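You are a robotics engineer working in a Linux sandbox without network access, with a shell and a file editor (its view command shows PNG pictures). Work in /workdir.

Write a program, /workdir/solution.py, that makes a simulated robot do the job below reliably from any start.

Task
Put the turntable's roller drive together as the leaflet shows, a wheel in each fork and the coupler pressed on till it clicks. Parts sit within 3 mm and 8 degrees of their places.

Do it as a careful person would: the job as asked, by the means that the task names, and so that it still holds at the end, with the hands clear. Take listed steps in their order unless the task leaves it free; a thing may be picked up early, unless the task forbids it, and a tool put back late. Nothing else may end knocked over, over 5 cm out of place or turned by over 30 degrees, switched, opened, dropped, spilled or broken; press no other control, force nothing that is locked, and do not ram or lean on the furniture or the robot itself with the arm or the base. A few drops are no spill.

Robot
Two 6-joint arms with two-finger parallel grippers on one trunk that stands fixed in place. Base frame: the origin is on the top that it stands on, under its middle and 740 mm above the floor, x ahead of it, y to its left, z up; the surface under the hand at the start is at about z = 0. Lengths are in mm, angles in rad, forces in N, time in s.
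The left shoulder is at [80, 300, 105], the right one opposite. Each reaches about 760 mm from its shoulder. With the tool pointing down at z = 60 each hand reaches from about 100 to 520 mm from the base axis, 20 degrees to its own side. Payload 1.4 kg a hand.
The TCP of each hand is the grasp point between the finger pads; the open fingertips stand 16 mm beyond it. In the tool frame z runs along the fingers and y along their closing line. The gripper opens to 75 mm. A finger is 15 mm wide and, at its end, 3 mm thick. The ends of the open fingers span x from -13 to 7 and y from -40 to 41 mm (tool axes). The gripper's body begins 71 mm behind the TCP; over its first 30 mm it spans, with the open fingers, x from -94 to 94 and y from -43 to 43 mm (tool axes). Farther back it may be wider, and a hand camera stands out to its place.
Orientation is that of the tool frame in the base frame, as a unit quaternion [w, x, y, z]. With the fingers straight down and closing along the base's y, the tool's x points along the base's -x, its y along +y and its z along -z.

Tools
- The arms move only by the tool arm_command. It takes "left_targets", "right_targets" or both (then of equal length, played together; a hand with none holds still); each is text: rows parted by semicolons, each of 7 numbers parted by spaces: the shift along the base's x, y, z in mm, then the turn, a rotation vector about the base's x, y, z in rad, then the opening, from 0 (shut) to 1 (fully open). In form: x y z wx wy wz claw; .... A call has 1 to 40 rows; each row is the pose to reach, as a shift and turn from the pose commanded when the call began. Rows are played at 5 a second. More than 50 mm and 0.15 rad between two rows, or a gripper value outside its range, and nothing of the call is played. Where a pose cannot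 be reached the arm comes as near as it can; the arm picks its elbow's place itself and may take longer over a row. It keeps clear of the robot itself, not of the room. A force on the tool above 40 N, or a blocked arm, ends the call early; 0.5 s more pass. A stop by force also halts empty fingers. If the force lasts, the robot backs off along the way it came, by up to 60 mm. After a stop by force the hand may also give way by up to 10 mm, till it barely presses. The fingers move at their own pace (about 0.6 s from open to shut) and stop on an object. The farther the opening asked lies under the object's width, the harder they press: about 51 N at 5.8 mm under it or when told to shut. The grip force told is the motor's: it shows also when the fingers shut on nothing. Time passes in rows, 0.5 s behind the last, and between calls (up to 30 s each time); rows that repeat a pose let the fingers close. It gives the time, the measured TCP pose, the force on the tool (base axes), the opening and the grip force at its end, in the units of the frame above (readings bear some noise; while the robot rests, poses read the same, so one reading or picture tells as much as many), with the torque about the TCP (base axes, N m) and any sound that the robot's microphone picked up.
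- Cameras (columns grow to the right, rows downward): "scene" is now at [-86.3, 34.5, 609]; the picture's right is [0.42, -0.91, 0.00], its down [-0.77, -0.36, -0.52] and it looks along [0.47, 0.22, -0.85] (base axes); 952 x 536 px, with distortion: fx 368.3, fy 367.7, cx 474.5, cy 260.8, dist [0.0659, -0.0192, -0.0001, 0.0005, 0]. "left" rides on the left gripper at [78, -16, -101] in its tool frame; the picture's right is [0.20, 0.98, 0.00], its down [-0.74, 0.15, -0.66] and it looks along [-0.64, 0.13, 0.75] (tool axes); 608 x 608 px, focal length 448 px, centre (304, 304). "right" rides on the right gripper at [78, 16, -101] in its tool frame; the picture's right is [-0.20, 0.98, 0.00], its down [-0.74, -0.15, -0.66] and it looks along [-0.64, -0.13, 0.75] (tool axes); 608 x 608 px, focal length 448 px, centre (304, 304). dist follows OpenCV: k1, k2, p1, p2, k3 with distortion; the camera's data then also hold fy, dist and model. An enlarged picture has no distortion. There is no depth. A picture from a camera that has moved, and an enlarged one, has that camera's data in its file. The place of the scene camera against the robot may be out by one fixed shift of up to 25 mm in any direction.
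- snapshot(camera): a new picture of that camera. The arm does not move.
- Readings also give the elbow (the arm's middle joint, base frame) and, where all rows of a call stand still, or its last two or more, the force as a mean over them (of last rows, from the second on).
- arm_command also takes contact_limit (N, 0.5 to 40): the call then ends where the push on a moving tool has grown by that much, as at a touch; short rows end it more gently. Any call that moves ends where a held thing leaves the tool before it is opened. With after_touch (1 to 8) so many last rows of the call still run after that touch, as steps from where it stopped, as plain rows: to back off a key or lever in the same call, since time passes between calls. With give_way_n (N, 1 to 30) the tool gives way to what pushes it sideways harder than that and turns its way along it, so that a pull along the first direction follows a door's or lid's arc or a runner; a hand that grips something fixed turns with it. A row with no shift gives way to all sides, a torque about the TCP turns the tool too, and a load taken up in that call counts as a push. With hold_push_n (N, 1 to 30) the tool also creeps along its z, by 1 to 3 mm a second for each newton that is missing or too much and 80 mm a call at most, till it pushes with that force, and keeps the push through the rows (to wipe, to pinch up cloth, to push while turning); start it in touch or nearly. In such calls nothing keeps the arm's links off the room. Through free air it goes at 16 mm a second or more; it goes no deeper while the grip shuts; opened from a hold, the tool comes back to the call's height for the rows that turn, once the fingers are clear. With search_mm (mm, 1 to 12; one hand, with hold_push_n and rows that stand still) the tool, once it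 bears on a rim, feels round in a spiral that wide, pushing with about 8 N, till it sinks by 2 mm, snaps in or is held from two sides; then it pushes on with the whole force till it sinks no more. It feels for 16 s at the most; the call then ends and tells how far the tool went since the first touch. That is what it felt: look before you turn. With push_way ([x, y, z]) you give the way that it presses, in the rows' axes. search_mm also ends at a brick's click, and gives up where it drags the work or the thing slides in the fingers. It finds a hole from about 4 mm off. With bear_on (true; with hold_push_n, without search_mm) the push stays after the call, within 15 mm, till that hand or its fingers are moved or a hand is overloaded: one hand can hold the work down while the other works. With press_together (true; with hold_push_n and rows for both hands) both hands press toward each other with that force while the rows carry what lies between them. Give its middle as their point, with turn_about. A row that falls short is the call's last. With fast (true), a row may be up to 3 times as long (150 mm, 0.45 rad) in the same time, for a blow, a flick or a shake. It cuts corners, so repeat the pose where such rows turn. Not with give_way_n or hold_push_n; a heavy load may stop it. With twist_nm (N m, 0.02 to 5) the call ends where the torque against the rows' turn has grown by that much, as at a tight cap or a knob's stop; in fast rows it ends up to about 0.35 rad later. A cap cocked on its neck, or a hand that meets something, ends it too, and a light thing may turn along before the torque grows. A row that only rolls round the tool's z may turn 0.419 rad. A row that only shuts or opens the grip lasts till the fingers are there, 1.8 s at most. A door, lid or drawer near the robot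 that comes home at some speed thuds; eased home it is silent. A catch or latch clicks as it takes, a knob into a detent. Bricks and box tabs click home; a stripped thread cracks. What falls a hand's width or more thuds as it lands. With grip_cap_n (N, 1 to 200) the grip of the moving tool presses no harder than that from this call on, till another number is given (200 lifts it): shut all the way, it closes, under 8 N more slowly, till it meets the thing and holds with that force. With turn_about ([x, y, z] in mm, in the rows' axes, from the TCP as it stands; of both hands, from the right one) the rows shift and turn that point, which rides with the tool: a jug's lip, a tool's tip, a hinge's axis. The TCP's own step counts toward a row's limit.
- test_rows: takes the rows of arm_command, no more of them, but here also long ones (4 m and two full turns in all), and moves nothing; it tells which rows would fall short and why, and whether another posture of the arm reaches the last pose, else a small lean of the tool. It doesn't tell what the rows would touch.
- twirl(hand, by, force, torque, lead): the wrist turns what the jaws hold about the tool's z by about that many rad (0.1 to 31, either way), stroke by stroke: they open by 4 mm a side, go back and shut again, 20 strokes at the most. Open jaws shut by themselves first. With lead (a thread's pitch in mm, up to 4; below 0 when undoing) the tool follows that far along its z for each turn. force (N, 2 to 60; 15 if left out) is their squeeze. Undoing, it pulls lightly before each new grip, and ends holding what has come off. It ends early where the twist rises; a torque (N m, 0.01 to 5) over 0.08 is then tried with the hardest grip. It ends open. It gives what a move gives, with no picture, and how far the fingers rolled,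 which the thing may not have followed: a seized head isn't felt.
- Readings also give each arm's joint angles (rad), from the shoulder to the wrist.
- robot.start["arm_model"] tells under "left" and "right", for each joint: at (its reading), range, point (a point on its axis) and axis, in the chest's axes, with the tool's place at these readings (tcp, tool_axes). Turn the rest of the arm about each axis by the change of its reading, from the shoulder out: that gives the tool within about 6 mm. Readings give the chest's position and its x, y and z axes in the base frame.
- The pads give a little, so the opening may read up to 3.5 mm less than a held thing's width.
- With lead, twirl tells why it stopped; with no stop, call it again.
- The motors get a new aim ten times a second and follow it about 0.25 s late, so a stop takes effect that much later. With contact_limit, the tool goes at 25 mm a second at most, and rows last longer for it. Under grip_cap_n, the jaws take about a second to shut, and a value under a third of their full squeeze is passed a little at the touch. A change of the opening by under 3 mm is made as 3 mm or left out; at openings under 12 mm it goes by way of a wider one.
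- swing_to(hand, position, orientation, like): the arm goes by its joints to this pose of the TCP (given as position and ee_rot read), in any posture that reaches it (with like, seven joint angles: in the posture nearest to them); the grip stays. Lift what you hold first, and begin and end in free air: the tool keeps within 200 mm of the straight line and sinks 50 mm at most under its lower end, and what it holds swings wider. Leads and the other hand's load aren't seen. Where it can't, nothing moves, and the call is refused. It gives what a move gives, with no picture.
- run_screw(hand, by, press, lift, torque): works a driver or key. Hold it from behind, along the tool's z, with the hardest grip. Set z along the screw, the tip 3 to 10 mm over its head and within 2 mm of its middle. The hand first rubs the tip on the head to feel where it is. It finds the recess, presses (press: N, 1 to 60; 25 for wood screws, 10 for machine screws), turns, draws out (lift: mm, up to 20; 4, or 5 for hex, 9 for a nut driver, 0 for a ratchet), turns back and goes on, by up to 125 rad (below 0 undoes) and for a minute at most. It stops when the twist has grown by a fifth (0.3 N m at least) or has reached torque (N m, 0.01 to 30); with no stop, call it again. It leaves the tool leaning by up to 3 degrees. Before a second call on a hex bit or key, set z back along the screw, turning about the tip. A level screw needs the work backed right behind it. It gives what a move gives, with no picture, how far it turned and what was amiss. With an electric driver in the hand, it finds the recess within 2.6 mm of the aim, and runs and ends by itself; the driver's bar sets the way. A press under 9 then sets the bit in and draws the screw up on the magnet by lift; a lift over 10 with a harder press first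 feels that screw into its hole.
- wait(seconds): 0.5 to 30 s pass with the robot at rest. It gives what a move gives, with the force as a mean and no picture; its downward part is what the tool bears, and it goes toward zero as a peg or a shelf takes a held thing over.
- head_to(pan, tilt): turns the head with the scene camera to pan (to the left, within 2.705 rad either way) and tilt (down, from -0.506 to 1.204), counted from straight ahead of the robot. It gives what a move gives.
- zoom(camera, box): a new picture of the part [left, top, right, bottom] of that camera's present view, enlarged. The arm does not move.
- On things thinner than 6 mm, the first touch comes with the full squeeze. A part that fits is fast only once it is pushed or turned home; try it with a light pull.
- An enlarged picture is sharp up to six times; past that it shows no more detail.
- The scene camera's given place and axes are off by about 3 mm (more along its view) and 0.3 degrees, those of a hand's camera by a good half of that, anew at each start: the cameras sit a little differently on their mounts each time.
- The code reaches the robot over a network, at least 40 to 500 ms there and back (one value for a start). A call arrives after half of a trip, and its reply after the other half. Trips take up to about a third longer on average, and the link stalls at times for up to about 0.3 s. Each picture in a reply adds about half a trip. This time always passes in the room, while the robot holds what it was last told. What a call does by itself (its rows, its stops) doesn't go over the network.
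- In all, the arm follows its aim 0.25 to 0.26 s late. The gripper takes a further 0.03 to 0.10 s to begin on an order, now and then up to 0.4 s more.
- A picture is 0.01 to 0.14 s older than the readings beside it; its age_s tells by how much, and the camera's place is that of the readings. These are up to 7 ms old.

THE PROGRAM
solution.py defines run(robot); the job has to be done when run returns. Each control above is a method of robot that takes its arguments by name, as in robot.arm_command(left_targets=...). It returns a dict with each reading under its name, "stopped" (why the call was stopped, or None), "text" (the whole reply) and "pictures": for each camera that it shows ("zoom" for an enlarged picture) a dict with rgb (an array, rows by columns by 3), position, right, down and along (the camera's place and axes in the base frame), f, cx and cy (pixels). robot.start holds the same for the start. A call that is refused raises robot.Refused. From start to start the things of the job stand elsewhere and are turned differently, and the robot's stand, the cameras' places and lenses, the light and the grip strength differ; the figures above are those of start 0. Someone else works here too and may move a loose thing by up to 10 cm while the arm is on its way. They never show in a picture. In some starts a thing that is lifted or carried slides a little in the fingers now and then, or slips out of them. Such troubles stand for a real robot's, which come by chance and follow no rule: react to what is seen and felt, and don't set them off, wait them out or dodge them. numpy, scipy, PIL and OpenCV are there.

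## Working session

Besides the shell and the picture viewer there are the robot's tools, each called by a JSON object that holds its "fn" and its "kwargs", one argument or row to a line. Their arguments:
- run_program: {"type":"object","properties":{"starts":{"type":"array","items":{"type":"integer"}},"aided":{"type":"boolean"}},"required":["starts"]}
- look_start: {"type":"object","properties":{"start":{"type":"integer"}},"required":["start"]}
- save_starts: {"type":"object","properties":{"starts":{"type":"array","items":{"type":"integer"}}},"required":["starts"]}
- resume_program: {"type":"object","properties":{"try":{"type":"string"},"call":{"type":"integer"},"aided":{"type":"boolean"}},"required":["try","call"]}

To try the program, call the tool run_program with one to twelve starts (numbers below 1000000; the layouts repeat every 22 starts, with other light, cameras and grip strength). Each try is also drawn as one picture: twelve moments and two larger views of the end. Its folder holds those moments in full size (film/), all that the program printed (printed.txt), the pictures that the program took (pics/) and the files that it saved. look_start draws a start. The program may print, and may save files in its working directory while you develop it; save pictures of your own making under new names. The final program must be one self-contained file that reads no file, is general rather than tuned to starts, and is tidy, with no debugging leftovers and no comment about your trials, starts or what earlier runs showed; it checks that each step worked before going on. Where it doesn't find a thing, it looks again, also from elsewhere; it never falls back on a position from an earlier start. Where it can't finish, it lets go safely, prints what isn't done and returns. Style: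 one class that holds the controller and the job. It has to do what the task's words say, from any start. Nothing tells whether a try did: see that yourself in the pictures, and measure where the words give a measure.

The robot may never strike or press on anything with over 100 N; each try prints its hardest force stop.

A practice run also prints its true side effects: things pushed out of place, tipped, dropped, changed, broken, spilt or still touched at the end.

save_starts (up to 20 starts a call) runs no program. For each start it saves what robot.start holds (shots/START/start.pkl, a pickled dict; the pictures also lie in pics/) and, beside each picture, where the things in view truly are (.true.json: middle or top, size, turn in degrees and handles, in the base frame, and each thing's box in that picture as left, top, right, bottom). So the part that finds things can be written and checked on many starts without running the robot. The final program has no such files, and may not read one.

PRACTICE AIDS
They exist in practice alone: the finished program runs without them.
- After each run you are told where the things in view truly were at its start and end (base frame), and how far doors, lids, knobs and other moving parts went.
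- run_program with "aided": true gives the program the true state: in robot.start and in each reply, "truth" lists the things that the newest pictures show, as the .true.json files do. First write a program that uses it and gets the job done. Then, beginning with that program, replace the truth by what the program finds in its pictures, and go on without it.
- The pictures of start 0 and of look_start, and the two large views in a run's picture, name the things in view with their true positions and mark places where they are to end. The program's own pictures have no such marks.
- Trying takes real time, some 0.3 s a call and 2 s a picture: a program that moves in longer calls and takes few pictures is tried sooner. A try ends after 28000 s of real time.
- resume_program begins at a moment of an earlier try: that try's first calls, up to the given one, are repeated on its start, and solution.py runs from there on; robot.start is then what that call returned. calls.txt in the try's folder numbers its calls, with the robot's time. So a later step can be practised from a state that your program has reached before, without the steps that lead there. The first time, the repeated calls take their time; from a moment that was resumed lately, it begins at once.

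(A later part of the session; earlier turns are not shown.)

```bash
    def run(self):
        for arm in self.arms:
            self.park(arm, np.degrees(-arm.reading[0]) * np.sign(arm.points[0, 1]))
        for _ in range(12):
            left = [(kind, number) for kind, number in STEPS if (kind.name, number) not in self.seated]
            if not left:
                break
            kind, number = left[0]
            try:
                self.let_go()
                if self.plinth is None:
                    self.find_plinth()
                self.fetch(kind, self.seats(kind, number))
                self.insert(kind, number)
                self.is_seated(kind, number)
            except RuntimeError as trouble:
                print(trouble)
        self.park(self.main)


def run(robot):
    Assembler(robot).run()
E
python3 - <<'E'
s=open('/workdir/src/a_geometry.py').read()
s=s.replace('''tone="brown", blob=(19, 34), likeness=THIRDS,''','''tone="brown", blob=(19, 34), likeness=THIRDS,
    reach=90, tip_floor=8, spread=(0.5, 0.3, 0.3), stages=((32, 3), (19, 1.2), (8, 3), (0, 2.5)),''')
s=s.replace('''likeness=turn("z", [0, 180]),''','''likeness=turn("z", [0, 180]),
    reach=12, tip_floor=2.5, spread=(1.2, 90, 2), stages=((28, 2), (17, 0.7), (9, 1.5), (0.5, 2)),''')
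s=s.replace('''blob=(13, 30), likeness=THIRDS,''','''blob=(13, 30), likeness=THIRDS,
    reach=18, tip_floor=2, spread=(1.2, 2, 2), stages=((22, 2), (11.5, 0.6)),''')
open('/workdir/src/a_geometry.py','w').write(s)
s=open('/workdir/src/b_vision.py').read()
s=s.replace('''middle=middle, rgb=rgb, tones=tones, hidden=hidden)''','''middle=middle, bulge=picture.get("dist", [0])[0],
                  rgb=rgb, tones=tones, hidden=hidden)''')
open('/workdir/src/b_vision.py','w').write(s)
E
cat > /workdir/dev/hooks.py <<'E'


# ======== development hooks (not part of the final program)
import os, time, traceback, pickle
np.set_printoptions(precision=2, suppress=True, linewidth=220)
LOG = open('log.txt', 'w', buffering=1); os.makedirs('ov', exist_ok=True)
STATE = Record(n=0, t=0, call=0, pic=0, truth=None, t0=time.time())
def log(*a): print('[%d %.0fs]' % (STATE.call, STATE.t), *a, file=LOG)
def pz(T): return '%s h%.1f t%s' % (T[:3, 3], heading(T), np.degrees(T[:2, 2]))
_fit, _make_view = fit, make_view
def make_view(picture, camera, white):
    v = _make_view(picture, camera, white); v.call = STATE.call; return v
def overlay(views, kind, pose, tag):
    ims = []
    for v in views:
        im = np.ascontiguousarray(np.clip((v.rgb[..., ::-1] / 255.) ** .7 * 290, 0, 255).astype('uint8'))
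        im[v.hidden > 0] = im[v.hidden > 0] * .8 + (40, 0, 0)
        for tone, pts, _ in outline(v, kind, pose, 3):
            for u in project(v, carry(pose, pts)): cv2.circle(im, tuple(np.int32(u * 16)), 10, (0, 255, 0), -1, cv2.LINE_AA, 4)
        cv2.putText(im, tag, (5, 20), 0, .6, (0, 255, 255), 2); ims.append(im)
    cv2.imwrite('ov/%04d_%s.jpg' % (views[-1].call, getattr(kind, 'name', 'fingers').split()[-1]), np.hstack(ims))
BEST = {}
def fit(views, kind, pose, *a, **k):
    out = _fit(views, kind, pose, *a, **k); name = getattr(kind, 'name', 'fingers')
    key = (views[-1].call, name)
    if out[1] > BEST.get(key, -1):
        BEST[key] = out[1]; overlay(views, kind, out[0], '%d %s %.2f' % (key[0], name, out[1]))
        d = difference(out[0], pose)
        log('   fit', name, '%.2f' % out[1], pz(out[0]), 'moved', d[:3], np.degrees(d[3:]))
    return out
class Spy:
    def __init__(s, r): s.r = r; s.start = r.start; s.Refused = r.Refused
    def __getattr__(s, name):
        def call(**k):
            STATE.call += 1
            try: r = getattr(s.r, name)(**k)
            except s.Refused as e: log('REFUSED', name, e); raise
            STATE.t = r.get('time_s', STATE.t)
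            if r.get('truth'):
                STATE.truth = r['truth']; th = r['truth']['things'] if isinstance(r['truth'], dict) else r['truth']
                txt = ' '.join('%s%s%d/%d' % (t['name'].split()[-1][:3], [int(x) for x in t['centre']], t['yaw'], t['tilt']) for t in th if t['name'] not in ('leaflet', 'wheel rest'))
                if name == 'snapshot': log('   TRUTH', txt)
            extra = [l for l in r['text'].split('\n') if l and not l.startswith(('time_s', 'left_', 'right_', 'chest', 'head pan', 'left joints', 'right joints'))] if name not in ('snapshot', 'zoom') else []
            if extra or r.get('stopped'): log('   REPLY', name, r.get('stopped'), extra)
            STATE.last = r if 'time_s' in r else getattr(STATE, 'last', None)
            return r
        return call
def wrap(name, show=None):
    f = getattr(Assembler, name)
    def g(self, *a, **k):
        if not show: log(name, *[getattr(x, 'side', None) or getattr(x, 'name', None) or (x if np.isscalar(x) else '') for x in a])
        try: r = f(self, *a, **k)
        except RuntimeError as e:
            if not getattr(e, 'seen', 0): log('!! TROUBLE in', name, e); e.seen = 1
            raise
        if show: show(self, r, *a, **k)
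        return r
    setattr(Assembler, name, g)
for n in ('park', 'find_plinth', 'find', 'pick', 'release', 'set_down', 'fetch', 'insert', 'press', 'calibrate', 'descend', 'let_go'): wrap(n)
MOVES = []
def show_follow(self, r, arm, postures, pace=30):
    d = difference(tool_of(arm) @ PINCH, tool_of(arm, np.array(postures[-1])) @ PINCH)
    log('   follow', arm.side[0], (tool_of(arm) @ PINCH)[:3, 3], 'err', d[:3], 'dq', ((posture_of(arm) - postures[-1]) * 1e3).round(0), 'F', STATE.last[arm.side + '_wrist_force'], 'w', arm.width)
wrap('follow', show_follow)
_play = Assembler.play
def play(self, arm, commands, **o):
    b = (arm.side, arm.reading.copy(), None if arm.command is None else arm.command.copy(), np.array(commands))
    r = _play(self, arm, commands, **o); MOVES.append(b + (arm.reading.copy(), STATE.call, r[arm.side + '_wrist_force'], r[arm.side + '_ft_torque'])); return r
Assembler.play = play
wrap('grip', lambda self, r, arm, o, **k: log('grip', arm.side, o, '->', arm.width, STATE.last[arm.side + '_gripper_force']))
wrap('plan_grasp', lambda self, r, arm, kind, pose, seats: log('   plan', arm.side, 'cost %.1f' % r[0], 'lean %.0f' % lean(pose @ r[1]), 'q', r[2]))
wrap('see_load', lambda self, r, arm, view: log('   held', arm.load.held[:3, 3], np.degrees(difference(arm.load.held @ DOWN, np.eye(4))[3:]), 'skew %.1f' % skew(arm.load.kind, arm.load.held)))
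wrap('see_plinth', lambda self, r, arm, **k: log('   bias', np.degrees(arm.bias), 'plinth', pz(self.plinth)))
wrap('is_seated', lambda self, r, kind, n: log('SEATED', kind.name, n, r))
def run(robot):
    job = Assembler(Spy(robot))
    try: job.run()
    except Exception: log(traceback.format_exc()); raise
    finally:
        pickle.dump((robot.start['arm_model'], MOVES), open('moves.pkl', 'wb')); log('END real %.0f s, cpu %.0f' % (time.time() - STATE.t0, time.process_time()))
E
cd /workdir; dev/mk.sh dev; cat > dev/t_plan.py <<'E'
import sys,pickle,json,time; sys.path.insert(0,'/workdir/dev')
from job import *
np.set_printoptions(precision=2,suppress=True,linewidth=200)
K={'roller guide':GUIDE,'turntable wheel':WHEEL,'drive coupler':COUPLER}
def load(s):
    d=pickle.load(open(f'shots/{s}/start.pkl','rb')); th=json.load(open(f'shots/{s}/pics/000_scene.true.json'))['things']
    job=Assembler(Record(start=d)); t={x['name']:x for x in th}
    p=t['turntable plinth']; l=t.get('leaflet',dict(centre=[600,380,0],yaw=-90))
    job.leaflet=shift(*l['centre'][:2])@turn('z',l['yaw']+90)@shift(-96)
    P=shift(*p['centre'][:2],35)@turn('z',p['yaw']); job.plinth=P@turn('z',90*round((heading(job.leaflet)-heading(P))/90)); job.guide=shift(z=13)
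    job.main=min(job.arms,key=lambda a:norm(a.points[0,:2]-P[:2,3]))
    def follow(arm,ps,pace=0):
        job.last=np.array(ps); arm.reading=np.array(ps[-1])
    job.follow=follow
    parts=[]
    for x in th:
        if x['name'] in K:
            k=K[x['name']]; T=shift(*x['centre'][:2],-underside(k,np.eye(4)))@turn('z',x['yaw'])
            if k is GUIDE: T=T@turn('z',90)@shift(-15.7)
            parts.append((k,T))
    return job,parts
if __name__=='__main__':
  for s in range(22):
    job,parts=load(s); t0=time.time()
    for a in job.arms:
        try: job.park(a,0)
        except RuntimeError as e: print('park',e)
    m=job.main; home=m.reading.copy()
    print(s,m.side,'forks',[job.rate(m,job.seats(WHEEL,n)@DOWN@inv(PINCH),22)[0].round(0) for n in range(3)])
    for k,T in parts:
        o=[]
        for a in job.arms:
            c,h,q=job.plan_grasp(a,k,T,job.seats(k,0)); r=''
            if np.isfinite(c):
                q0=a.reading.copy()
                try: job.travel(a,q); r='route%.2f'%job.crowding(a,job.last,a.width,True).max()
                except RuntimeError as e: r='NOROUTE'
                a.reading=q0
            o.append('%s %.0f lean %.0f skew %.0f %s'%(a.side[0],c,lean(T@h),skew(k,inv(h)),r) if np.isfinite(c) else a.side[0]+' -')
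        print('    ',k.name,T[:2,3].round(),o)
    print('   t %.1f'%(time.time()-t0))
E
export OMP_NUM_THREADS=1; python3 dev/t_plan.py
```

```text
0 left forks [array([ 0., inf]), array([9., 1.]), array([1., 2.])]
     roller guide [218. 580.] ['l 0 lean 0 skew 0 route0.00', 'r -']
     wheel [317.  15.] ['l 3 lean 0 skew 0 route0.00', 'r 2 lean 0 skew 0 route0.00']
     wheel [315.  70.] ['l 1 lean 0 skew 0 route0.00', 'r -']
     wheel [104.  40.] ['l 16 lean 0 skew 0 route0.61', 'r -']
     coupler [-15. 126.] ['l 3 lean 0 skew 0 route0.26', 'r -']
   t 2.3
1 left forks [array([ 2., inf]), array([2., 1.]), array([3., 1.])]
     roller guide [360. 605.] ['l 4 lean 0 skew 0 route0.00', 'r -']
     wheel [308.  21.] ['l 7 lean 0 skew 0 route0.00', 'r 5 lean 0 skew 0 route0.00']
     wheel [206. 163.] ['l 2 lean 0 skew 0 route0.00', 'r 13 lean 8 skew 8 route0.00']
     coupler [394.  78.] ['l 1 lean 0 skew 0 route0.00', 'r 25 lean 15 skew 15 route0.00']
   t 2.5
2 right forks [array([ 0., inf]), array([inf,  4.]), array([inf,  6.])]
     roller guide [211.  97.] ['l 0 lean 0 skew 0 route0.00', 'r 4 lean 0 skew 0 route0.00']
     wheel [ 362. -496.] ['l -', 'r 1 lean 0 skew 0 route0.00']
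     wheel [ 317. -509.] ['l -', 'r 6 lean 0 skew 0 route0.00']
     wheel [  94. -538.] ['l -', 'r 1 lean 0 skew 0 route0.00']
     coupler [  95. -428.] ['l -', 'r 3 lean 0 skew 0 route0.00']
   t 2.2
3 left forks [array([ 0., inf]), array([3., 1.]), array([2., 1.])]
     roller guide [262. 551.] ['l 0 lean 0 skew 0 route0.00', 'r -']
     wheel [88. 36.] ['l 61 lean 15 skew 15 route0.00', 'r 41 lean 18 skew 15 route0.00']
     wheel [ 373. -129.] ['l 54 lean 18 skew 15 route0.00', 'r 1 lean 0 skew 0 route0.00']
     wheel [255.  60.] ['l 2 lean 0 skew 0 route0.00', 'r 3 lean 0 skew 0 route0.00']
     coupler [285. -46.] ['l 2 lean 0 skew 0 route0.00', 'r 0 lean 0 skew 0 route0.00']
   t 2.8
4 left forks [array([ 0., inf]), array([6., 1.]), array([2., 2.])]
     roller guide [138. 476.] ['l 1 lean 0 skew 0 route0.00', 'r -']
     wheel [103. 102.] ['l 19 lean 8 skew 7 route0.00', 'r 14 lean 10 skew 0 route0.00']
     wheel [164.  70.] ['l 0 lean 0 skew 0 route0.00', 'r 122 lean 30 skew 23 route0.00']
     wheel [435.  77.] ['l 10 lean 8 skew 8 route0.00', 'r 19 lean 10 skew 0 route0.00']
     coupler [ 434. -180.] ['l 177 lean 38 skew 38 route0.00', 'r 0 lean 0 skew 0 route0.00']
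   t 2.8
5 left forks [array([ 0., inf]), array([3., 1.]), array([2., 2.])]
     roller guide [254. 540.] ['l 0 lean 0 skew 0 route0.00', 'r -']
     wheel [ 281. -205.] ['l 166 lean 36 skew 30 route0.18', 'r 3 lean 0 skew 0 route0.00']
     wheel [149.  54.] ['l 6 lean 0 skew 0 route0.00', 'r 2 lean 0 skew 0 route0.00']
     wheel [329.  37.] ['l 2 lean 0 skew 0 route0.00', 'r 8 lean 8 skew 8 route0.00']
     coupler [278.  67.] ['l 0 lean 0 skew 0 route0.00', 'r 4 lean 0 skew 0 route0.00']
   t 2.9
6 right forks [array([10., inf]), array([inf,  1.]), array([ 2., inf])]
     roller guide [199. 100.] ['l 0 lean 0 skew 0 route0.00', 'r 4 lean 0 skew 0 route0.00']
     wheel [ 555. -363.] ['l -', 'r 22 lean 10 skew 0 route0.00']
     wheel [ 399. -317.] ['l -', 'r 14 lean 8 skew 7 route0.00']
     coupler [ 487. -280.] ['l -', 'r 3 lean 0 skew 0 route0.00']
   t 2.2
7 left forks [array([ 1., inf]), array([inf,  1.]), array([2., 2.])]
     roller guide [352. 526.] ['l 0 lean 0 skew 0 route0.00', 'r -']
     wheel [221.  79.] ['l 4 lean 0 skew 0 route0.02', 'r 6 lean 8 skew 7 route0.00']
     wheel [ 292. -165.] ['l 23 lean 10 skew 0 route0.00', 'r 0 lean 0 skew 0 route0.00']
     wheel [331.  82.] ['l 2 lean 0 skew 0 route0.00', 'r 16 lean 10 skew 0 route0.00']
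     coupler [331. -38.] ['l 4 lean 0 skew 0 route0.00', 'r 0 lean 0 skew 0 route0.00']
   t 3.1
8 left forks [array([ 0., inf]), array([12.,  1.]), array([1., 2.])]
     roller guide [193. 550.] ['l 0 lean 0 skew 0 route0.00', 'r -']
     wheel [83. 94.] ['l 2 lean 0 skew 0 route0.00', 'r 7 lean 0 skew 0 route0.00']
     wheel [122.  -3.] ['l 20 lean 8 skew 7 route0.00', 'r 25 lean 15 skew 15 route0.00']
     wheel [330.   0.] ['l 2 lean 0 skew 0 route0.00', 'r 2 lean 0 skew 0 route0.00']
     coupler [-41.  96.] ['l 7 lean 0 skew 0 route0.34', 'r -']
   t 2.7
9 left forks [array([10., inf]), array([8., 1.]), array([2., 2.])]
     roller guide [276. 517.] ['l 0 lean 0 skew 0 route0.00', 'r -']
     wheel [ 80. 146.] ['l 13 lean 7 skew 7 route0.00', 'r 16 lean 10 skew 0 route0.00']
     wheel [141.   8.] ['l 21 lean 0 skew 0 route0.00', 'r 8 lean 8 skew 7 route0.00']
     wheel [430. -50.] ['l 47 lean 12 skew 7 route0.00', 'r 7 lean 7 skew 7 route0.00']
     coupler [105.  81.] ['l 1 lean 0 skew 0 route0.00', 'r 0 lean 0 skew 0 route0.00']
   t 2.9
10 right forks [array([ 0., inf]), array([inf,  0.]), array([ 1., inf])]
     roller guide [197.  44.] ['l 0 lean 0 skew 0 route0.00', 'r 1 lean 0 skew 0 route0.00']
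     wheel [ 588. -367.] ['l -', 'r 76 lean 22 skew 23 route0.00']
     wheel [ 436. -321.] ['l -', 'r 0 lean 0 skew 0 route0.00']
     wheel [ 417. -569.] ['l -', 'r 11 lean 8 skew 7 route0.00']
     coupler [ 648. -404.] ['l -', 'r 177 lean 38 skew 38 route0.00']
   t 2.4
11 left forks [array([ 0., inf]), array([18.,  1.]), array([2., 2.])]
     roller guide [252. 486.] ['l 0 lean 0 skew 0 route0.00', 'r -']
     wheel [457.  67.] ['l 12 lean 8 skew 7 route0.00', 'r 45 lean 20 skew 0 route0.00']
     wheel [340.  67.] ['l 1 lean 0 skew 0 route0.00', 'r 15 lean 10 skew 0 route0.00']
     wheel [327.  -1.] ['l 4 lean 0 skew 0 route0.00', 'r 1 lean 0 skew 0 route0.00']
     coupler [152.  77.] ['l 0 lean 0 skew 0 route0.00', 'r 0 lean 0 skew 0 route0.00']
   t 3.0
12 left forks [array([ 7., inf]), array([3., 1.]), array([2., 2.])]
     roller guide [220. 611.] ['l 0 lean 0 skew 0 route0.00', 'r -']
     wheel [131. -41.] ['l 12 lean 0 skew 0 route0.00', 'r 8 lean 7 skew 7 route0.00']
     wheel [347.  94.] ['l 8 lean 0 skew 0 route0.00', 'r 15 lean 10 skew 0 route0.00']
     wheel [118.  86.] ['l 9 lean 0 skew 0 route0.00', 'r 7 lean 0 skew 0 route0.00']
     coupler [340.  26.] ['l 1 lean 0 skew 0 route0.00', 'r 4 lean 0 skew 0 route0.00']
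   t 2.9
13 left forks [array([ 0., inf]), array([3., 1.]), array([2., 1.])]
     roller guide [280. 587.] ['l 0 lean 0 skew 0 route0.00', 'r -']
     wheel [296.  15.] ['l 5 lean 0 skew 0 route0.00', 'r 0 lean 0 skew 0 route0.00']
     wheel [184.  63.] ['l 0 lean 0 skew 0 route0.00', 'r -']
     wheel [308.  59.] ['l 2 lean 0 skew 0 route0.00', 'r 9 lean 7 skew 7 route0.00']
     coupler [189. 131.] ['l 0 lean 0 skew 0 route0.00', 'r 6 lean 0 skew 0 route0.00']
   t 2.8
14 left forks [array([21., inf]), array([25.,  1.]), array([2., 2.])]
     roller guide [354. 440.] ['l 1 lean 0 skew 0 route0.00', 'r -']
     wheel [398.  32.] ['l 11 lean 8 skew 8 route0.00', 'r 19 lean 12 skew 8 route0.00']
     wheel [182. 113.] ['l 9 lean 8 skew 7 route0.00', 'r 55 lean 15 skew 15 route0.00']
     wheel [463.  20.] ['l 35 lean 15 skew 15 route0.12', 'r 37 lean 18 skew 15 route0.00']
     coupler [ 227. -208.] ['l 105 lean 23 skew 23 route0.35', 'r 0 lean 0 skew 0 route0.00']
   t 2.9
15 left forks [array([ 0., inf]), array([2., 2.]), array([2., 1.])]
     roller guide [354. 620.] ['l 5 lean 0 skew 0 route0.00', 'r -']
     wheel [375. 165.] ['l 0 lean 0 skew 0 route0.00', 'r 45 lean 20 skew 0 route0.00']
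     wheel [433.  94.] ['l 10 lean 8 skew 7 route0.00', 'r 24 lean 12 skew 7 route0.00']
     wheel [133. -36.] ['l 5 lean 0 skew 0 route0.00', 'r 35 lean 8 skew 8 route0.00']
     coupler [171.  91.] ['l 0 lean 0 skew 0 route0.00', 'r 1 lean 0 skew 0 route0.00']
   t 2.8
16 left forks [array([ 0., inf]), array([3., 1.]), array([2., 2.])]
     roller guide [300. 533.] ['l 0 lean 0 skew 0 route0.00', 'r -']
     wheel [330.  44.] ['l 0 lean 0 skew 0 route0.00', 'r 5 lean 0 skew 0 route0.00']
     wheel [167. 101.] ['l 2 lean 0 skew 0 route0.00', 'r 6 lean 8 skew 7 route0.00']
     wheel [421. -19.] ['l 21 lean 10 skew 0 route0.00', 'r 6 lean 8 skew 7 route0.00']
     coupler [353. -52.] ['l 7 lean 0 skew 0 route0.00', 'r 0 lean 0 skew 0 route0.00']
   t 2.8
17 left forks [array([inf, inf]), array([inf,  0.]), array([1., 3.])]
     roller guide [320. 417.] ['l 0 lean 0 skew 0 route0.00', 'r -']
     wheel [ 148. -137.] ['l 11 lean 8 skew 7 route0.19', 'r 30 lean 15 skew 15 route0.00']
     wheel [ 342. -150.] ['l 55 lean 18 skew 15 route0.00', 'r 1 lean 0 skew 0 route0.00']
     wheel [ 227. -321.] ['l -', 'r 1 lean 0 skew 0 route0.00']
     coupler [ 79. -43.] ['l 26 lean 8 skew 7 route0.55', 'r 45 lean 15 skew 15 route1.00']
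   t 2.6
18 left forks [array([ 0., inf]), array([2., 2.]), array([3., 1.])]
     roller guide [146. 529.] ['l 1 lean 0 skew 0 route0.00', 'r -']
     wheel [354.  19.] ['l 4 lean 0 skew 0 route0.00', 'r 6 lean 8 skew 8 route0.00']
     wheel [36. 95.] ['l 91 lean 23 skew 23 route0.00', 'r -']
     wheel [326. 100.] ['l 2 lean 0 skew 0 route0.00', 'r -']
     coupler [103.  55.] ['l 2 lean 0 skew 0 route0.00', 'r 1 lean 0 skew 0 route0.09']
   t 2.5
19 left forks [array([ 0., inf]), array([inf,  0.]), array([1., 3.])]
     roller guide [324. 424.] ['l 0 lean 0 skew 0 route0.00', 'r -']
     wheel [272.   6.] ['l 3 lean 0 skew 0 route0.00', 'r 0 lean 0 skew 0 route0.00']
     wheel [  89. -146.] ['l 19 lean 10 skew 0 route0.00', 'r 7 lean 0 skew 0 route0.00']
     wheel [131. -16.] ['l 5 lean 0 skew 0 route0.00', 'r 11 lean 7 skew 7 route0.00']
     coupler [322. -57.] ['l 6 lean 0 skew 0 route0.10', 'r 0 lean 0 skew 0 route0.00']
   t 3.2
20 left forks [array([ 0., inf]), array([7., 1.]), array([2., 2.])]
     roller guide [161. 563.] ['l 0 lean 0 skew 0 route0.00', 'r -']
     wheel [ 99. -81.] ['l 4 lean 0 skew 0 route0.00', 'r 11 lean 8 skew 7 route0.00']
     wheel [150.  81.] ['l 0 lean 0 skew 0 route0.00', 'r -']
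     wheel [ 175. -147.] ['l 21 lean 0 skew 0 route0.00', 'r 1 lean 0 skew 0 route0.00']
     coupler [311. -29.] ['l 2 lean 0 skew 0 route0.00', 'r 0 lean 0 skew 0 route0.00']
   t 2.7
21 left forks [array([ 0., inf]), array([2., 2.]), array([3., 1.])]
     roller guide [326. 645.] ['l 5 lean 0 skew 0 route0.00', 'r -']
     wheel [163. -15.] ['l 3 lean 0 skew 0 route0.00', 'r 1 lean 0 skew 0 route0.00']
     wheel [ 52. 158.] ['l 2 lean 0 skew 0 route0.00', 'r -']
     wheel [310. 166.] ['l 2 lean 0 skew 0 route0.00', 'r -']
     coupler [136. 114.] ['l 0 lean 0 skew 0 route0.00', 'r 3 lean 0 skew 0 route0.00']
   t 2.5
```

```bash
cd /workdir; ls; ls src dev runs; wc -l src/*; cat dev/mk.sh; cat src/a_geometry.py
```

```text
dev
pics
runs
shots
solution.py
src
start0
dev:
__pycache__
a.png
b.png
col.py
fing.py
fric.py
geo.py
geo2.py
geo3.py
hooks.py
job.py
kin.py
lib0.py
mk.sh
ring3.pkl
s0.png
s1.png
scn.py
sheet0.png
sheet1.png
shift.py
t_plan.py
t_scene.py
tab.py
vis.py
w.png

runs:
002_start1
004_start1
005_start1
006_start3
007_start3
008_start3
008_start4
008_start5
008_start7
009_start3
010_start3

src:
a_geometry.py
b_vision.py
c_arms.py
d_control.py
e_seeing.py
f_job.py
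  154 src/a_geometry.py
  224 src/b_vision.py
  116 src/c_arms.py
  159 src/d_control.py
  129 src/e_seeing.py
  238 src/f_job.py
 1020 total
#!/bin/bash
# builds dev/job.py from the parts; with "dev" adds the logging hooks to solution.py
cd /workdir; cat src/[a-f]_*.py > dev/job.py
if [ "$1" = dev ]; then cat dev/job.py dev/hooks.py > solution.py; elif [ "$1" = final ]; then cp dev/job.py solution.py; fi
"""Puts the turntable's roller drive together: guide over the boss, a wheel in each fork, coupler on the shaft.

The scene camera finds the parts. Every grasp and every insertion is then steered by the hand's own camera,
which measures the held part and its place from the same spot, by fitting their outlines to its pictures.
Lengths are in mm, forces in N; a pose is a 4x4 matrix, in the base frame unless its name says otherwise.
"""
from itertools import product
from types import SimpleNamespace as Record

import cv2
import numpy as np
from numpy.linalg import inv, norm
from scipy.spatial.transform import Rotation


# ---------------------------------------------------------------- poses

def frame(rotation, at=(0, 0, 0)):
    """The pose, or stack of poses, with this rotation matrix and origin."""
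    rotation, at = np.asarray(rotation, float), np.asarray(at, float)
    pose = np.zeros(np.broadcast_shapes(rotation.shape[:-2], at.shape[:-1]) + (4, 4))
    pose[..., :3, :3], pose[..., :3, 3], pose[..., 3, 3] = rotation, at, 1
    return pose


def shift(x=0, y=0, z=0):
    return frame(np.eye(3), np.stack(np.broadcast_arrays(x, y, z), -1))


def turn(axis, degrees):
    """A turn, or a stack of turns, about "x", "y" or "z"."""
    vector = np.multiply.outer(np.radians(degrees), np.eye(3)["xyz".index(axis)])
    return frame(Rotation.from_rotvec(vector).as_matrix())


def carry(pose, points):
    return points @ np.swapaxes(pose[..., :3, :3], -1, -2) + pose[..., None, :3, 3]


def difference(goal, pose):
    """The shift and the rotation vector that take `pose` to `goal`."""
    rotation = goal[..., :3, :3] @ np.swapaxes(pose[..., :3, :3], -1, -2)
    return np.concatenate([goal[..., :3, 3] - pose[..., :3, 3], Rotation.from_matrix(rotation).as_rotvec()], -1)


def moved(pose, step):
    """The pose after a shift and a turn about its own origin."""
    return frame(Rotation.from_rotvec(step[3:]).as_matrix() @ pose[:3, :3], pose[:3, 3] + step[:3])


def pairs(first, second):
    """Every pose of the first stack followed by every pose of the second."""
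    return (np.reshape(first, (-1, 1, 4, 4)) @ second).reshape(-1, 4, 4)


def angle(cosine):
    return np.degrees(np.arccos(np.clip(cosine, -1, 1)))


def heading(pose):
    return np.degrees(np.arctan2(pose[1, 0], pose[0, 0]))


# ---------------------------------------------------------------- shapes, each a list of convex solids

def block(xs, ys, zs):
    return np.array(list(product(xs, ys, zs)), float)


def lathe(*profile, sides=40):
    """The solid that the (radius, height) points sweep round z."""
    around = np.arange(sides) * 2 * np.pi / sides
    return np.vstack([np.c_[r * np.cos(around), r * np.sin(around), np.full(sides, z)] for r, z in profile])


def placed(poses, solids):
    return [carry(pose, solid) for pose in np.reshape(poses, (-1, 4, 4)) for solid in solids]


def guide_arm():
    solids = [block((18, 72), (-5.8, 5.8), (1.8, 6.7))]
    solids += [block((70.8, 89.4), (side * 10.7, side * 13.3), (1.8, 4.7)) for side in (1, -1)]
    for bar in ((70.8, 73.9), (86.3, 89.4)):
        solids.append(block(bar, (-10.4, 10.4), (1.8, 8)))
        prong = np.vstack([block(bar, (2.7, 6.9), (7, 12.2)), block(bar, (4.1, 6.9), (14.7,))])
        solids += [prong, prong * (1, -1, 1)]
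    return solids


def fingers(opening):
    """Both fingers, in the tool's frame."""
    sections = [np.array([[back, inner, z], [front, inner, z], [ridge, outer, z], [.6 * back + .1 * ridge, outer, z]])
                for z, back, front, ridge, inner, outer in
                ((16, -5.8, 6.3, 4.75, 0, 2.5), (15, -7.4, 7, 5.45, 0, 3), (-10.8, -29.3, 8.5, 5.9, .6, 7.25),
                 (-45, -60, 11, 8.4, 3.1, 19.1), (-70, -65, 13, 5.1, 3.1, 30.4))]
    return [(np.vstack(sections[a:b]) + (0, opening / 2, 0)) * (1, side, 1)
            for side in (1, -1) for a, b in ((0, 3), (2, 4), (3, 5))]


THIRDS = turn("z", [0, 120, 240])
DOWN = turn("y", 180)
FLOOR = 35                          # the plinth's top over the table
PINCH = shift(0.5, 0, 11.5)         # where a held part's origin lies, in the tool's frame
LOBE = np.vstack([block((0,), (-2.5, 2.5), (10, 17.8)), block((15,), (-4.8, 4.8), (10, 17.8))])
STUB = lathe((2.25, 5.3), (2.25, 10.25), (1.95, 10.55), sides=16)

# A kind of thing: `skin` lists its solids by tone, `blob` gives the radii of its core and of the ring of
# background round it, and `rests` the ways in which it can lie. A part's origin is where the fingers pinch it.
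GUIDE = Record(
    name="roller guide", width=39.9, axis="z", tone="brown", blob=(19, 34), likeness=THIRDS,
    reach=90, tip_floor=8, spread=(0.5, 0.3, 0.3), stages=((32, 3), (19, 1.2), (8, 3), (0, 2.5)),
    skin=[("brown", placed(shift(z=-13), [lathe((19.95, 0), (19.95, 15.3), (19.45, 15.8))]
                           + placed(THIRDS, guide_arm())))],
    rests=turn("z", np.arange(0, 120, 5)))
WHEEL = Record(
    name="wheel", width=22, axis="x", tone="black", blob=(7, 22), likeness=turn("z", [0, 180]),
    reach=12, tip_floor=2.5, spread=(1.2, 90, 2), stages=((28, 2), (17, 0.7), (9, 1.5), (0.5, 2)),
    skin=[("black", placed(turn("y", 90), [lathe((10, -5.32), (11, -4.32), (11, 4.32), (10, 5.32))])),
          ("cream", placed(turn("y", 90), [STUB])), ("cream", placed(turn("y", -90), [STUB]))],
    rests=np.vstack([turn("z", np.arange(0, 180, 20)), turn("z", np.arange(0, 360, 30)) @ turn("y", 56)]))
COUPLER = Record(
    name="coupler", width=34, axis="z", tone="yellow", blob=(13, 30), likeness=THIRDS,
    reach=18, tip_floor=2, spread=(1.2, 2, 2), stages=((22, 2), (11.5, 0.6)),
    skin=[("yellow", placed(shift(z=-7), [lathe((16.7, 0), (17, .3), (17, 10.7), (16.7, 11))]
                            + placed(THIRDS, [LOBE])))],
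    rests=np.vstack([pairs(turn("y", [0, 180]), turn("z", np.arange(0, 120, 20))),
                     pairs(turn("z", np.arange(0, 360, 30)) @ turn("y", 90), turn("z", [0, 60]))]))
PLINTH = Record(
    name="plinth",
    skin=[("inside", [lathe((75, 0), sides=120)]), ("track", [lathe((85, -.01), sides=120)]),
          ("white", [block(np.linspace(-115, 115, 12), np.linspace(-115, 115, 12), (-3, 0))])],
    rests=turn("z", np.arange(0, 90, 9)))
LEAFLET = Record(
    name="leaflet",
    skin=[("white", [np.vstack([block((x,), np.linspace(-210, 210, 9), (z,))
                                for x, z in zip(np.linspace(0, 152, 6), np.linspace(0, 263, 6))]),
                     block((0, 192), np.linspace(-210, 210, 9), (0,))])])


def solids_of(kind):
    return [solid for _, solids in kind.skin for solid in solids]


def underside(kind, pose):
    """The height of the thing's lowest point."""
    return carry(pose, np.vstack(solids_of(kind)))[..., 2].min(-1)


def squared(wheel, up):
    """The same wheel, spun about its axle till its z points as nearly along `up` as it can."""
    axle = wheel[:3, 0]
    across = np.cross(up, axle) / norm(np.cross(up, axle))
    return frame(np.c_[axle, across, np.cross(axle, across)], wheel[:3, 3])
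```

```bash
cd /workdir; cat src/b_vision.py; cat src/c_arms.py
```

```text
# ---------------------------------------------------------------- pictures

CELL = 3
TABLE_GRID = np.moveaxis(np.mgrid[-200:800:CELL, -850:850:CELL, :1][..., 0], 0, -1).astype(float)


def colours(rgb):
    """Warmth, greenness and lightness, as logarithms, so that a shadow changes only the last."""
    red, green, blue = np.moveaxis(np.log(rgb + 4.0), -1, 0)
    return red - blue, green - (red + blue) / 2, (red + green + blue) / 3


def make_view(picture, camera, white):
    """A picture ready for measuring. Each tone is an image that rises by 1 or more on what has that colour."""
    rgb, middle = picture["rgb"], np.array([picture["cx"], picture["cy"]]) - 0.5
    hidden = np.zeros(rgb.shape[:2], np.uint8)
    if "dist" in picture:
        lens, ideal = (np.array([[picture["f"], 0, middle[0]], [0, picture[fy], middle[1]], [0, 0, 1]])
                       for fy in ("fy", "f"))
        rgb, lit = (cv2.undistort(image, lens, np.array(picture["dist"]), None, ideal) for image in (rgb, hidden + 255))
        hidden[lit < 255] = 1
    rgb = cv2.GaussianBlur(rgb.astype(np.float32), (0, 0), 0.8)
    warm, green, light = colours(rgb)
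    warm, green = cv2.GaussianBlur(warm, (0, 0), 0.7) - float(white[0]), green - float(white[1])
    track = (warm - 0.6 * light) / 0.2
    tones = {"brown": np.clip(warm / 0.5, -0.2, 1.4), "yellow": np.clip((warm + 2 * green - 0.5) / 0.6, -0.3, 1.3),
             "black": -light / 0.6 - np.abs(warm + 0.05) / 0.35, "cream": light / 0.6,
             "white": light / 1.5 - np.abs(warm) / 0.5, "track": track, "inside": -track, "blue": -warm / 0.57}
    return Record(camera=camera, focal=picture["f"], middle=middle, bulge=picture.get("dist", [0])[0],
                  rgb=rgb, tones=tones, hidden=hidden)


def in_camera(view, points):
    return (points - view.camera[:3, 3]) @ view.camera[:3, :3]


def project(view, points):
    local = in_camera(view, points)
    return local[..., :2] / np.maximum(local[..., 2:], 1) * view.focal + view.middle


def magnification(view, pose):
    """Pixels to the mm at that place."""
    return view.focal / max(in_camera(view, pose[:3, 3])[2], 60)


def sample(image, pixels, outside=None):
    """The image at these pixels; beyond its border, `outside` or else the nearest value."""
    if not pixels.size:
        return np.zeros(pixels.shape[:-1] + image.shape[2:], image.dtype)
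    border = dict(borderMode=cv2.BORDER_REPLICATE) if outside is None else dict(borderValue=outside)
    grid = np.clip(pixels, -3e4, 3e4).astype(np.float32).reshape(len(pixels), -1, 2)
    return cv2.remap(image, grid, None, cv2.INTER_LINEAR, **border).reshape(pixels.shape[:-1] + image.shape[2:])


def hulls(view, solids, pose):
    """For each solid, the corners of its outline, as points of the solid and as pixels."""
    for solid in solids:
        solid = solid[in_camera(view, carry(pose, solid))[:, 2] > 25]
        if len(solid) > 2:
            pixels = project(view, carry(pose, solid))
            order = cv2.convexHull(pixels.astype(np.float32), returnPoints=False)[:, 0]
            yield solid[order], pixels[order]


def shadow(view, solids, pose, margin=0):
    """The pixels that the solids cover, widened by a margin in mm."""
    mask, width = np.zeros_like(view.hidden), int(2 * margin * magnification(view, pose))
    for _, pixels in hulls(view, solids, pose):
        corners = np.round(pixels * 16).astype(np.int32)
        cv2.fillConvexPoly(mask, corners, 1, shift=4)
        if width:
            cv2.polylines(mask, [corners], True, 1, width, shift=4)
    return mask


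def without(view, solids, pose, margin=1):
    """The view with these solids marked as hiding what is behind them."""
    return Record(**{**vars(view), "hidden": view.hidden | shadow(view, solids, pose, margin)})


def outline(view, kind, pose, spacing=4):
    """For each tone of the thing: points on the visible outline, and the outward normals in the picture."""
    hidden, found = view.hidden, []
    for tone, solids in sorted(kind.skin, key=lambda part: norm(in_camera(view, carry(pose, part[1][0]).mean(0)))):
        points, normals = [np.zeros((0, 3))], [np.zeros((0, 2))]
        for corners, pixels in hulls(view, solids, pose):
            sides, ahead = np.roll(pixels, -1, 0) - pixels, np.roll(corners, -1, 0) - corners
            lengths = norm(sides, axis=1) + 1e-9
            along = np.arange(spacing / 2, lengths.sum(), spacing)
            side = np.searchsorted(np.cumsum(lengths), along)
            points.append(corners[side] + ahead[side] * (1 - (np.cumsum(lengths)[side] - along) / lengths[side])[:, None])
            normals.append(sides[side, ::-1] * (1, -1) / lengths[side, None])
        points, normals = np.vstack(points), np.vstack(normals)
        pixels, own = project(view, carry(pose, points)), shadow(view, solids, pose)
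        shown = sample(hidden, pixels, outside=1) == 0
        points, normals, pixels = points[shown], normals[shown], pixels[shown]
        free = (sample(own | view.hidden, pixels[:, None] + normals[:, None] * [[2], [4]], outside=1) == 0).all(1)
        found.append((tone, points[free], normals[free]))
        if kind is not PLINTH:
            hidden = hidden | own
    return found


def strength(tone, rise):
    """How well a rise of the tone suits an edge. The track is faint, so that a steep rise is something else."""
    return np.minimum(rise, 2.6 - rise if tone in ("track", "inside") else 1.3).clip(-1, 1.3)


def edges(view, tone, pixels, normals, reach):
    """How far along each normal the thing's edge lies, to a fraction of a pixel, and whether there is one."""
    steps = np.arange(-reach - 3, reach + 4.0)
    total = np.cumsum(sample(view.tones[tone], pixels[:, None] + steps[:, None] * normals[:, None]), 1)
    total = np.c_[np.zeros(len(total)), total]
    rise = (total[:, 3:-4] - total[:, :-7] - total[:, 7:] + total[:, 4:-3]) / 3
    peak = rise >= cv2.dilate(rise, np.ones((1, 7)))
    score = np.where(peak, strength(tone, rise), -1)
    best = np.argmax(score * np.exp(-0.5 * (steps[3:-3] / reach) ** 2), 1)
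    offset, across = steps[3:-3][best], np.arange(-3, 3.1, 0.5)
    for _ in range(2):
        profile = sample(view.rgb, pixels[:, None] + (offset[:, None] + across)[..., None] * normals[:, None])
        profile = profile - profile[:, -2:].mean(1, keepdims=True)
        jump = profile[:, :2].mean(1, keepdims=True)
        share = (profile * jump).sum(2) / ((jump ** 2).sum(2) + 1e-6)
        offset = offset + np.clip((share.clip(0, 1).mean(1) - 0.5) * 6.5, -1.5, 1.5)
    return offset, score[np.arange(len(best)), best] > 0.4


def fit(views, kind, pose, slack, tilt, reach=3.0):
    """Moves the pose till the thing's outline lies on the edges in the views.

    `slack` (mm) and `tilt` (degrees) tell how far the pose may be off, along and about its own axes.
    Returns the pose and the share of the outline that the pictures bear out."""
    axes = np.kron(np.eye(2), pose[:3, :3])
    spread = np.r_[np.broadcast_to(slack, 3), np.radians(np.broadcast_to(tilt, 3))]
    prior, guess = axes @ np.diag(spread ** -2.0) @ axes.T, pose
    for span in (reach, reach, reach / 2, reach / 3, min(reach / 4, 0.7), 0.5):
        marks, count = [], 0
        for view in views:
            pixel_span = max(2, int(span * magnification(view, pose)))
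            for tone, points, normals in outline(view, kind, pose):
                if len(points):
                    pixels = project(view, carry(pose, points))
                    offset, good = edges(view, tone, pixels, normals, pixel_span)
                    marks.append((view, points[good], (pixels + offset[:, None] * normals)[good], normals[good],
                                  max(0.7, pixel_span / 4)))
                    count += len(points)
        if sum(len(mark[1]) for mark in marks) < 10:
            return guess, 0.0
        for _ in range(4):
            rows, misses, weights = [], [], []
            for view, points, targets, normals, tolerance in marks:
                points = carry(pose, points)
                local = in_camera(view, points)
                slope = np.c_[normals, -(normals * local[:, :2]).sum(1) / local[:, 2]] * view.focal / local[:, 2:]
                slope = slope @ view.camera[:3, :3].T
                rows.append(np.c_[slope, np.cross(points - pose[:3, 3], slope)])
                misses.append(((targets - project(view, points)) * normals).sum(1))
                weights.append(1 / (1 + (misses[-1] / tolerance) ** 2))
            rows, misses, weights = np.vstack(rows), np.concatenate(misses), np.concatenate(weights)
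            weighted = rows.T * weights * min(8, 200 / len(rows))
            pose = moved(pose, np.linalg.solve(weighted @ rows + prior,
                                               weighted @ misses + prior @ difference(guess, pose)))
    return pose, (weights > 0.4).sum() / count


def match(view, kind, poses, span, step):
    """Slides each pose over the level round it; returns them at their best places, the best first."""
    slide = np.arange(-span, span + step / 2, step)
    slides = block(slide, slide, (0,))
    results = []
    for pose in poses:
        total, scale = np.zeros(len(slides)), magnification(view, pose)
        parts = outline(view, kind, pose, max(2, step * scale))
        for tone, points, normals in parts:
            pixels = project(view, carry(pose, points) + slides[:, None])
            inner, outer = (sample(view.tones[tone], pixels + side * max(1.2, 0.8 * step * scale) * normals)
                            for side in (-1, 1))
            total += (strength(tone, inner - outer) * (sample(view.hidden, pixels, outside=1) == 0)).sum(1)
        count = sum(len(points) for _, points, _ in parts)
        results.append((total.max() / (count + 5), shift(*slides[total.argmax()]) @ pose))
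    return [pose for _, pose in sorted(results, key=lambda result: -result[0])]


def resting(kind, x, y, level):
    """The poses in which the thing can lie at that place."""
    return shift(x, y, level - (0 if kind is PLINTH else underside(kind, kind.rests))) @ kind.rests


def recognise(views, kind, place, level, span):
    """The pose of a thing that lies within `span` of the place, and how well the pictures bear it out."""
    step = max(1.5, span / 8)
    trials = match(views[-1], kind, resting(kind, place[0], place[1], level), span, step)[:4]
    return max((fit(views, kind, pose, 8, 6, 2 * step) for pose in trials), key=lambda result: result[1])


def plan_view(view, tone, height):
    """The tone and its visibility on a grid over the table, as if all that is seen lay at that height."""
    pixels = project(view, TABLE_GRID + (0, 0, height))
    return sample(view.tones[tone], pixels), np.float32(sample(view.hidden, pixels, outside=1) == 0)


def blobs(view, kind, level):
    """Places on that level where a patch of the part's tone and size stands alone, the clearest first."""
    tone, shown = plan_view(view, kind.tone, level + 10)
    core, ring = kind.blob
    x, y = np.mgrid[-45:46:CELL, -45:46:CELL]
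    radius, sector = np.hypot(x, y), np.floor(np.arctan2(y, x) * 3 / np.pi) % 6

    def mean(image, area):
        kernel = np.float32(area / area.sum())
        cover = cv2.filter2D(shown, -1, kernel)
        return np.where(cover > 0.4, cv2.filter2D(image * shown, -1, kernel) / np.maximum(cover, 0.4), np.nan)

    band = np.abs(radius - ring) <= 1.5 * CELL
    inner = mean(tone, radius <= core)
    contrast = np.nan_to_num(inner - mean(tone, band))
    alone = np.nan_to_num(inner - np.fmax.reduce([mean(tone, band & (sector == k)) for k in range(6)]))
    peaks = (contrast > 0.4) & (contrast >= cv2.dilate(contrast, np.ones((2 * core // CELL + 1,) * 2)))
    if level == 0:
        peaks &= mean(plan_view(view, "blue", 10)[0], band) > 0.3
    return (TABLE_GRID[peaks] + (0, 0, level + 10))[np.argsort(-(alone + 0.2 * contrast)[peaks])]


# ---------------------------------------------------------------- arms

JOINTS = [0, 1, 3, 4, 5, 6]
FRICTION_LAG = np.array([[4.5, 13, 9, 9.5, 9, 6], [4.5, 7, 9, 9.5, 9, 6]]) / 1000     # rad, turning back and on
FULL_OPENING = 75
HOVER = 50

# Obstacles are upright boxes: a pose, the half sizes, and a radius by which the box grows sideways.
MAST = [(shift(z=40), (0, 0, 40), 62), (shift(z=90), (0, 0, 17), 40), (turn("y", -8), (0, 0, 650), 22)]
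ARM_BASES = [(shift(60, y, 70), (0, 0, 70), 48) for y in (300, -300)]


def make_arm(start, side):
    """An arm's kinematics and its state. A posture is its joint readings plus their estimated errors, `bias`."""
    model, picture = start["arm_model"][side], start["pictures"][side]
    axes, chest = np.array(model["axis"])[JOINTS], np.array(start["chest position"])
    tool = frame(Rotation.from_quat(np.roll(start[side + "_ee_rot"], -1)).as_matrix(), start[side + "_position"])
    return Record(side=side, axes=axes / norm(axes, axis=1)[:, None], points=np.array(model["point"])[JOINTS] + chest,
                  zero=np.array(model["at"])[JOINTS], limits=np.array(model["range"])[JOINTS].T,
                  tool=frame(Rotation.from_matrix(np.transpose(model["tool_axes"])).as_matrix(), model["tcp"] + chest),
                  eye=inv(tool) @ camera_pose(picture), calibrated=False,
                  bias=np.zeros(6), doubt=np.eye(6) * np.radians(1.5) ** 2,
                  reading=None, command=None, width=FULL_OPENING, opening=FULL_OPENING, load=None)


def camera_pose(picture):
    axes = np.transpose([picture["right"], picture["down"], picture["along"]])
    return frame(Rotation.from_matrix(axes).as_matrix(), picture["position"])


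def links(arm, postures):
    """How each link has moved from where the arm's model has it."""
    frames = [np.eye(4)]
    for axis, point, change in zip(arm.axes, arm.points, np.transpose(postures - arm.zero)):
        rotation = Rotation.from_rotvec(np.multiply.outer(change, axis)).as_matrix()
        frames.append(frames[-1] @ frame(rotation, point - rotation @ point))
    return frames[1:]


def posture_of(arm):
    return arm.reading + arm.bias


def tool_of(arm, postures=None):
    return links(arm, posture_of(arm) if postures is None else postures)[-1] @ arm.tool


def jacobian(arm, frames, point):
    """The shift and turn of a point that rides with the tool, for a turn of each joint."""
    columns = []
    for link, axis, pivot in zip(frames, arm.axes, arm.points):
        axis = link[..., :3, :3] @ axis
        columns.append(np.concatenate([np.cross(axis, point - carry(link, pivot[None])[..., 0, :]), axis], -1))
    return np.stack(columns, -1)


def solve(arm, tools, postures=None):
    """Postures for a stack of tool poses, and whether each pose is reached."""
    low, high = arm.limits + arm.bias + [[0.03], [-0.03]]
    if postures is None:
        out = carry(tools, np.array([[-44.0, 0, 0]]))[:, 0] - arm.points[0]
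        bearing = np.arctan2(out[:, 1], out[:, 0])
        roll = (np.arctan2(-tools[:, 0, 1], tools[:, 1, 1]) - bearing + np.pi) % (2 * np.pi) - np.pi
        postures = np.c_[-bearing, np.tile([0.5, 1.5, 1.1, np.pi / 2], (len(tools), 1)), roll]
    scale = np.r_[1, 1, 1, 200, 200, 200]
    for _ in range(15):
        postures = np.clip(postures, low, high)
        frames = links(arm, postures)
        now = frames[-1] @ arm.tool
        miss = difference(tools, now) * scale
        if np.abs(miss).max() < 0.02:
            break
        slopes = jacobian(arm, frames, now[:, :3, 3]) * scale[:, None]
        back = np.swapaxes(slopes, 1, 2)
        step = np.linalg.solve(back @ slopes + 10 * np.eye(6), back @ miss[..., None])[..., 0]
        postures = postures + step / np.maximum(1, np.abs(step).max(1, keepdims=True) / 0.5)
    return np.clip(postures, low, high), norm(miss, axis=1) < 0.5


def arm_spheres(arm, postures):
    """Spheres that cover the gripper's body, its camera, the wrist and the forearm: centres and radii."""
    frames = links(arm, postures)
    hand = np.array([(x, y, -86, 26) for x in (-72, -44, -16) for y in (-24, 24)]
                    + [(-44, 0, -125, 33), (-44, 0, -165, 33), (30, 0, -108, 14), (*arm.eye[:3, 3], 19)])
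    forearm = arm.points[2] + np.outer([0.2, 0.45, 0.7, 1], arm.points[3] - arm.points[2])
    centres = [carry(frames[5] @ arm.tool, hand[:, :3]), carry(frames[3], arm.points[4:5] + 12 * arm.axes[4]),
               carry(frames[2], forearm)]
    return np.concatenate(centres, -2), np.r_[hand[:, 3], 38, 70, 60, 50, 42]


def finger_points(opening):
    """Points along the fingers' edges, in the tool's frame."""
    corners = np.vstack(fingers(opening))
    return np.unique(np.vstack([corners] + [piece[-4:] * share + piece[-8:-4] * (1 - share)
                                            for piece in fingers(opening) for share in (0.33, 0.67)]), axis=0)


def gaps(points, obstacles):
    """Each point's distance from the nearest obstacle."""
    nearest = np.inf
    for pose, half, radius in obstacles:
        beyond = np.maximum(np.abs((points - pose[:3, 3]) @ pose[:3, :3]) - half, 0)
        sideways = np.maximum(np.hypot(beyond[..., 0], beyond[..., 1]) - radius, 0)
        nearest = np.minimum(nearest, np.hypot(sideways, beyond[..., 2]))
    return nearest


def skew(kind, held):
    """By how many degrees a part, posed in the tool's frame, is turned from the way in which it is best held."""
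    return angle(np.abs(held[..., 0, 0]) if kind is WHEEL else -held[..., 2, 2])


def lean(tools):
    return angle(-tools[..., 2, 2])
```

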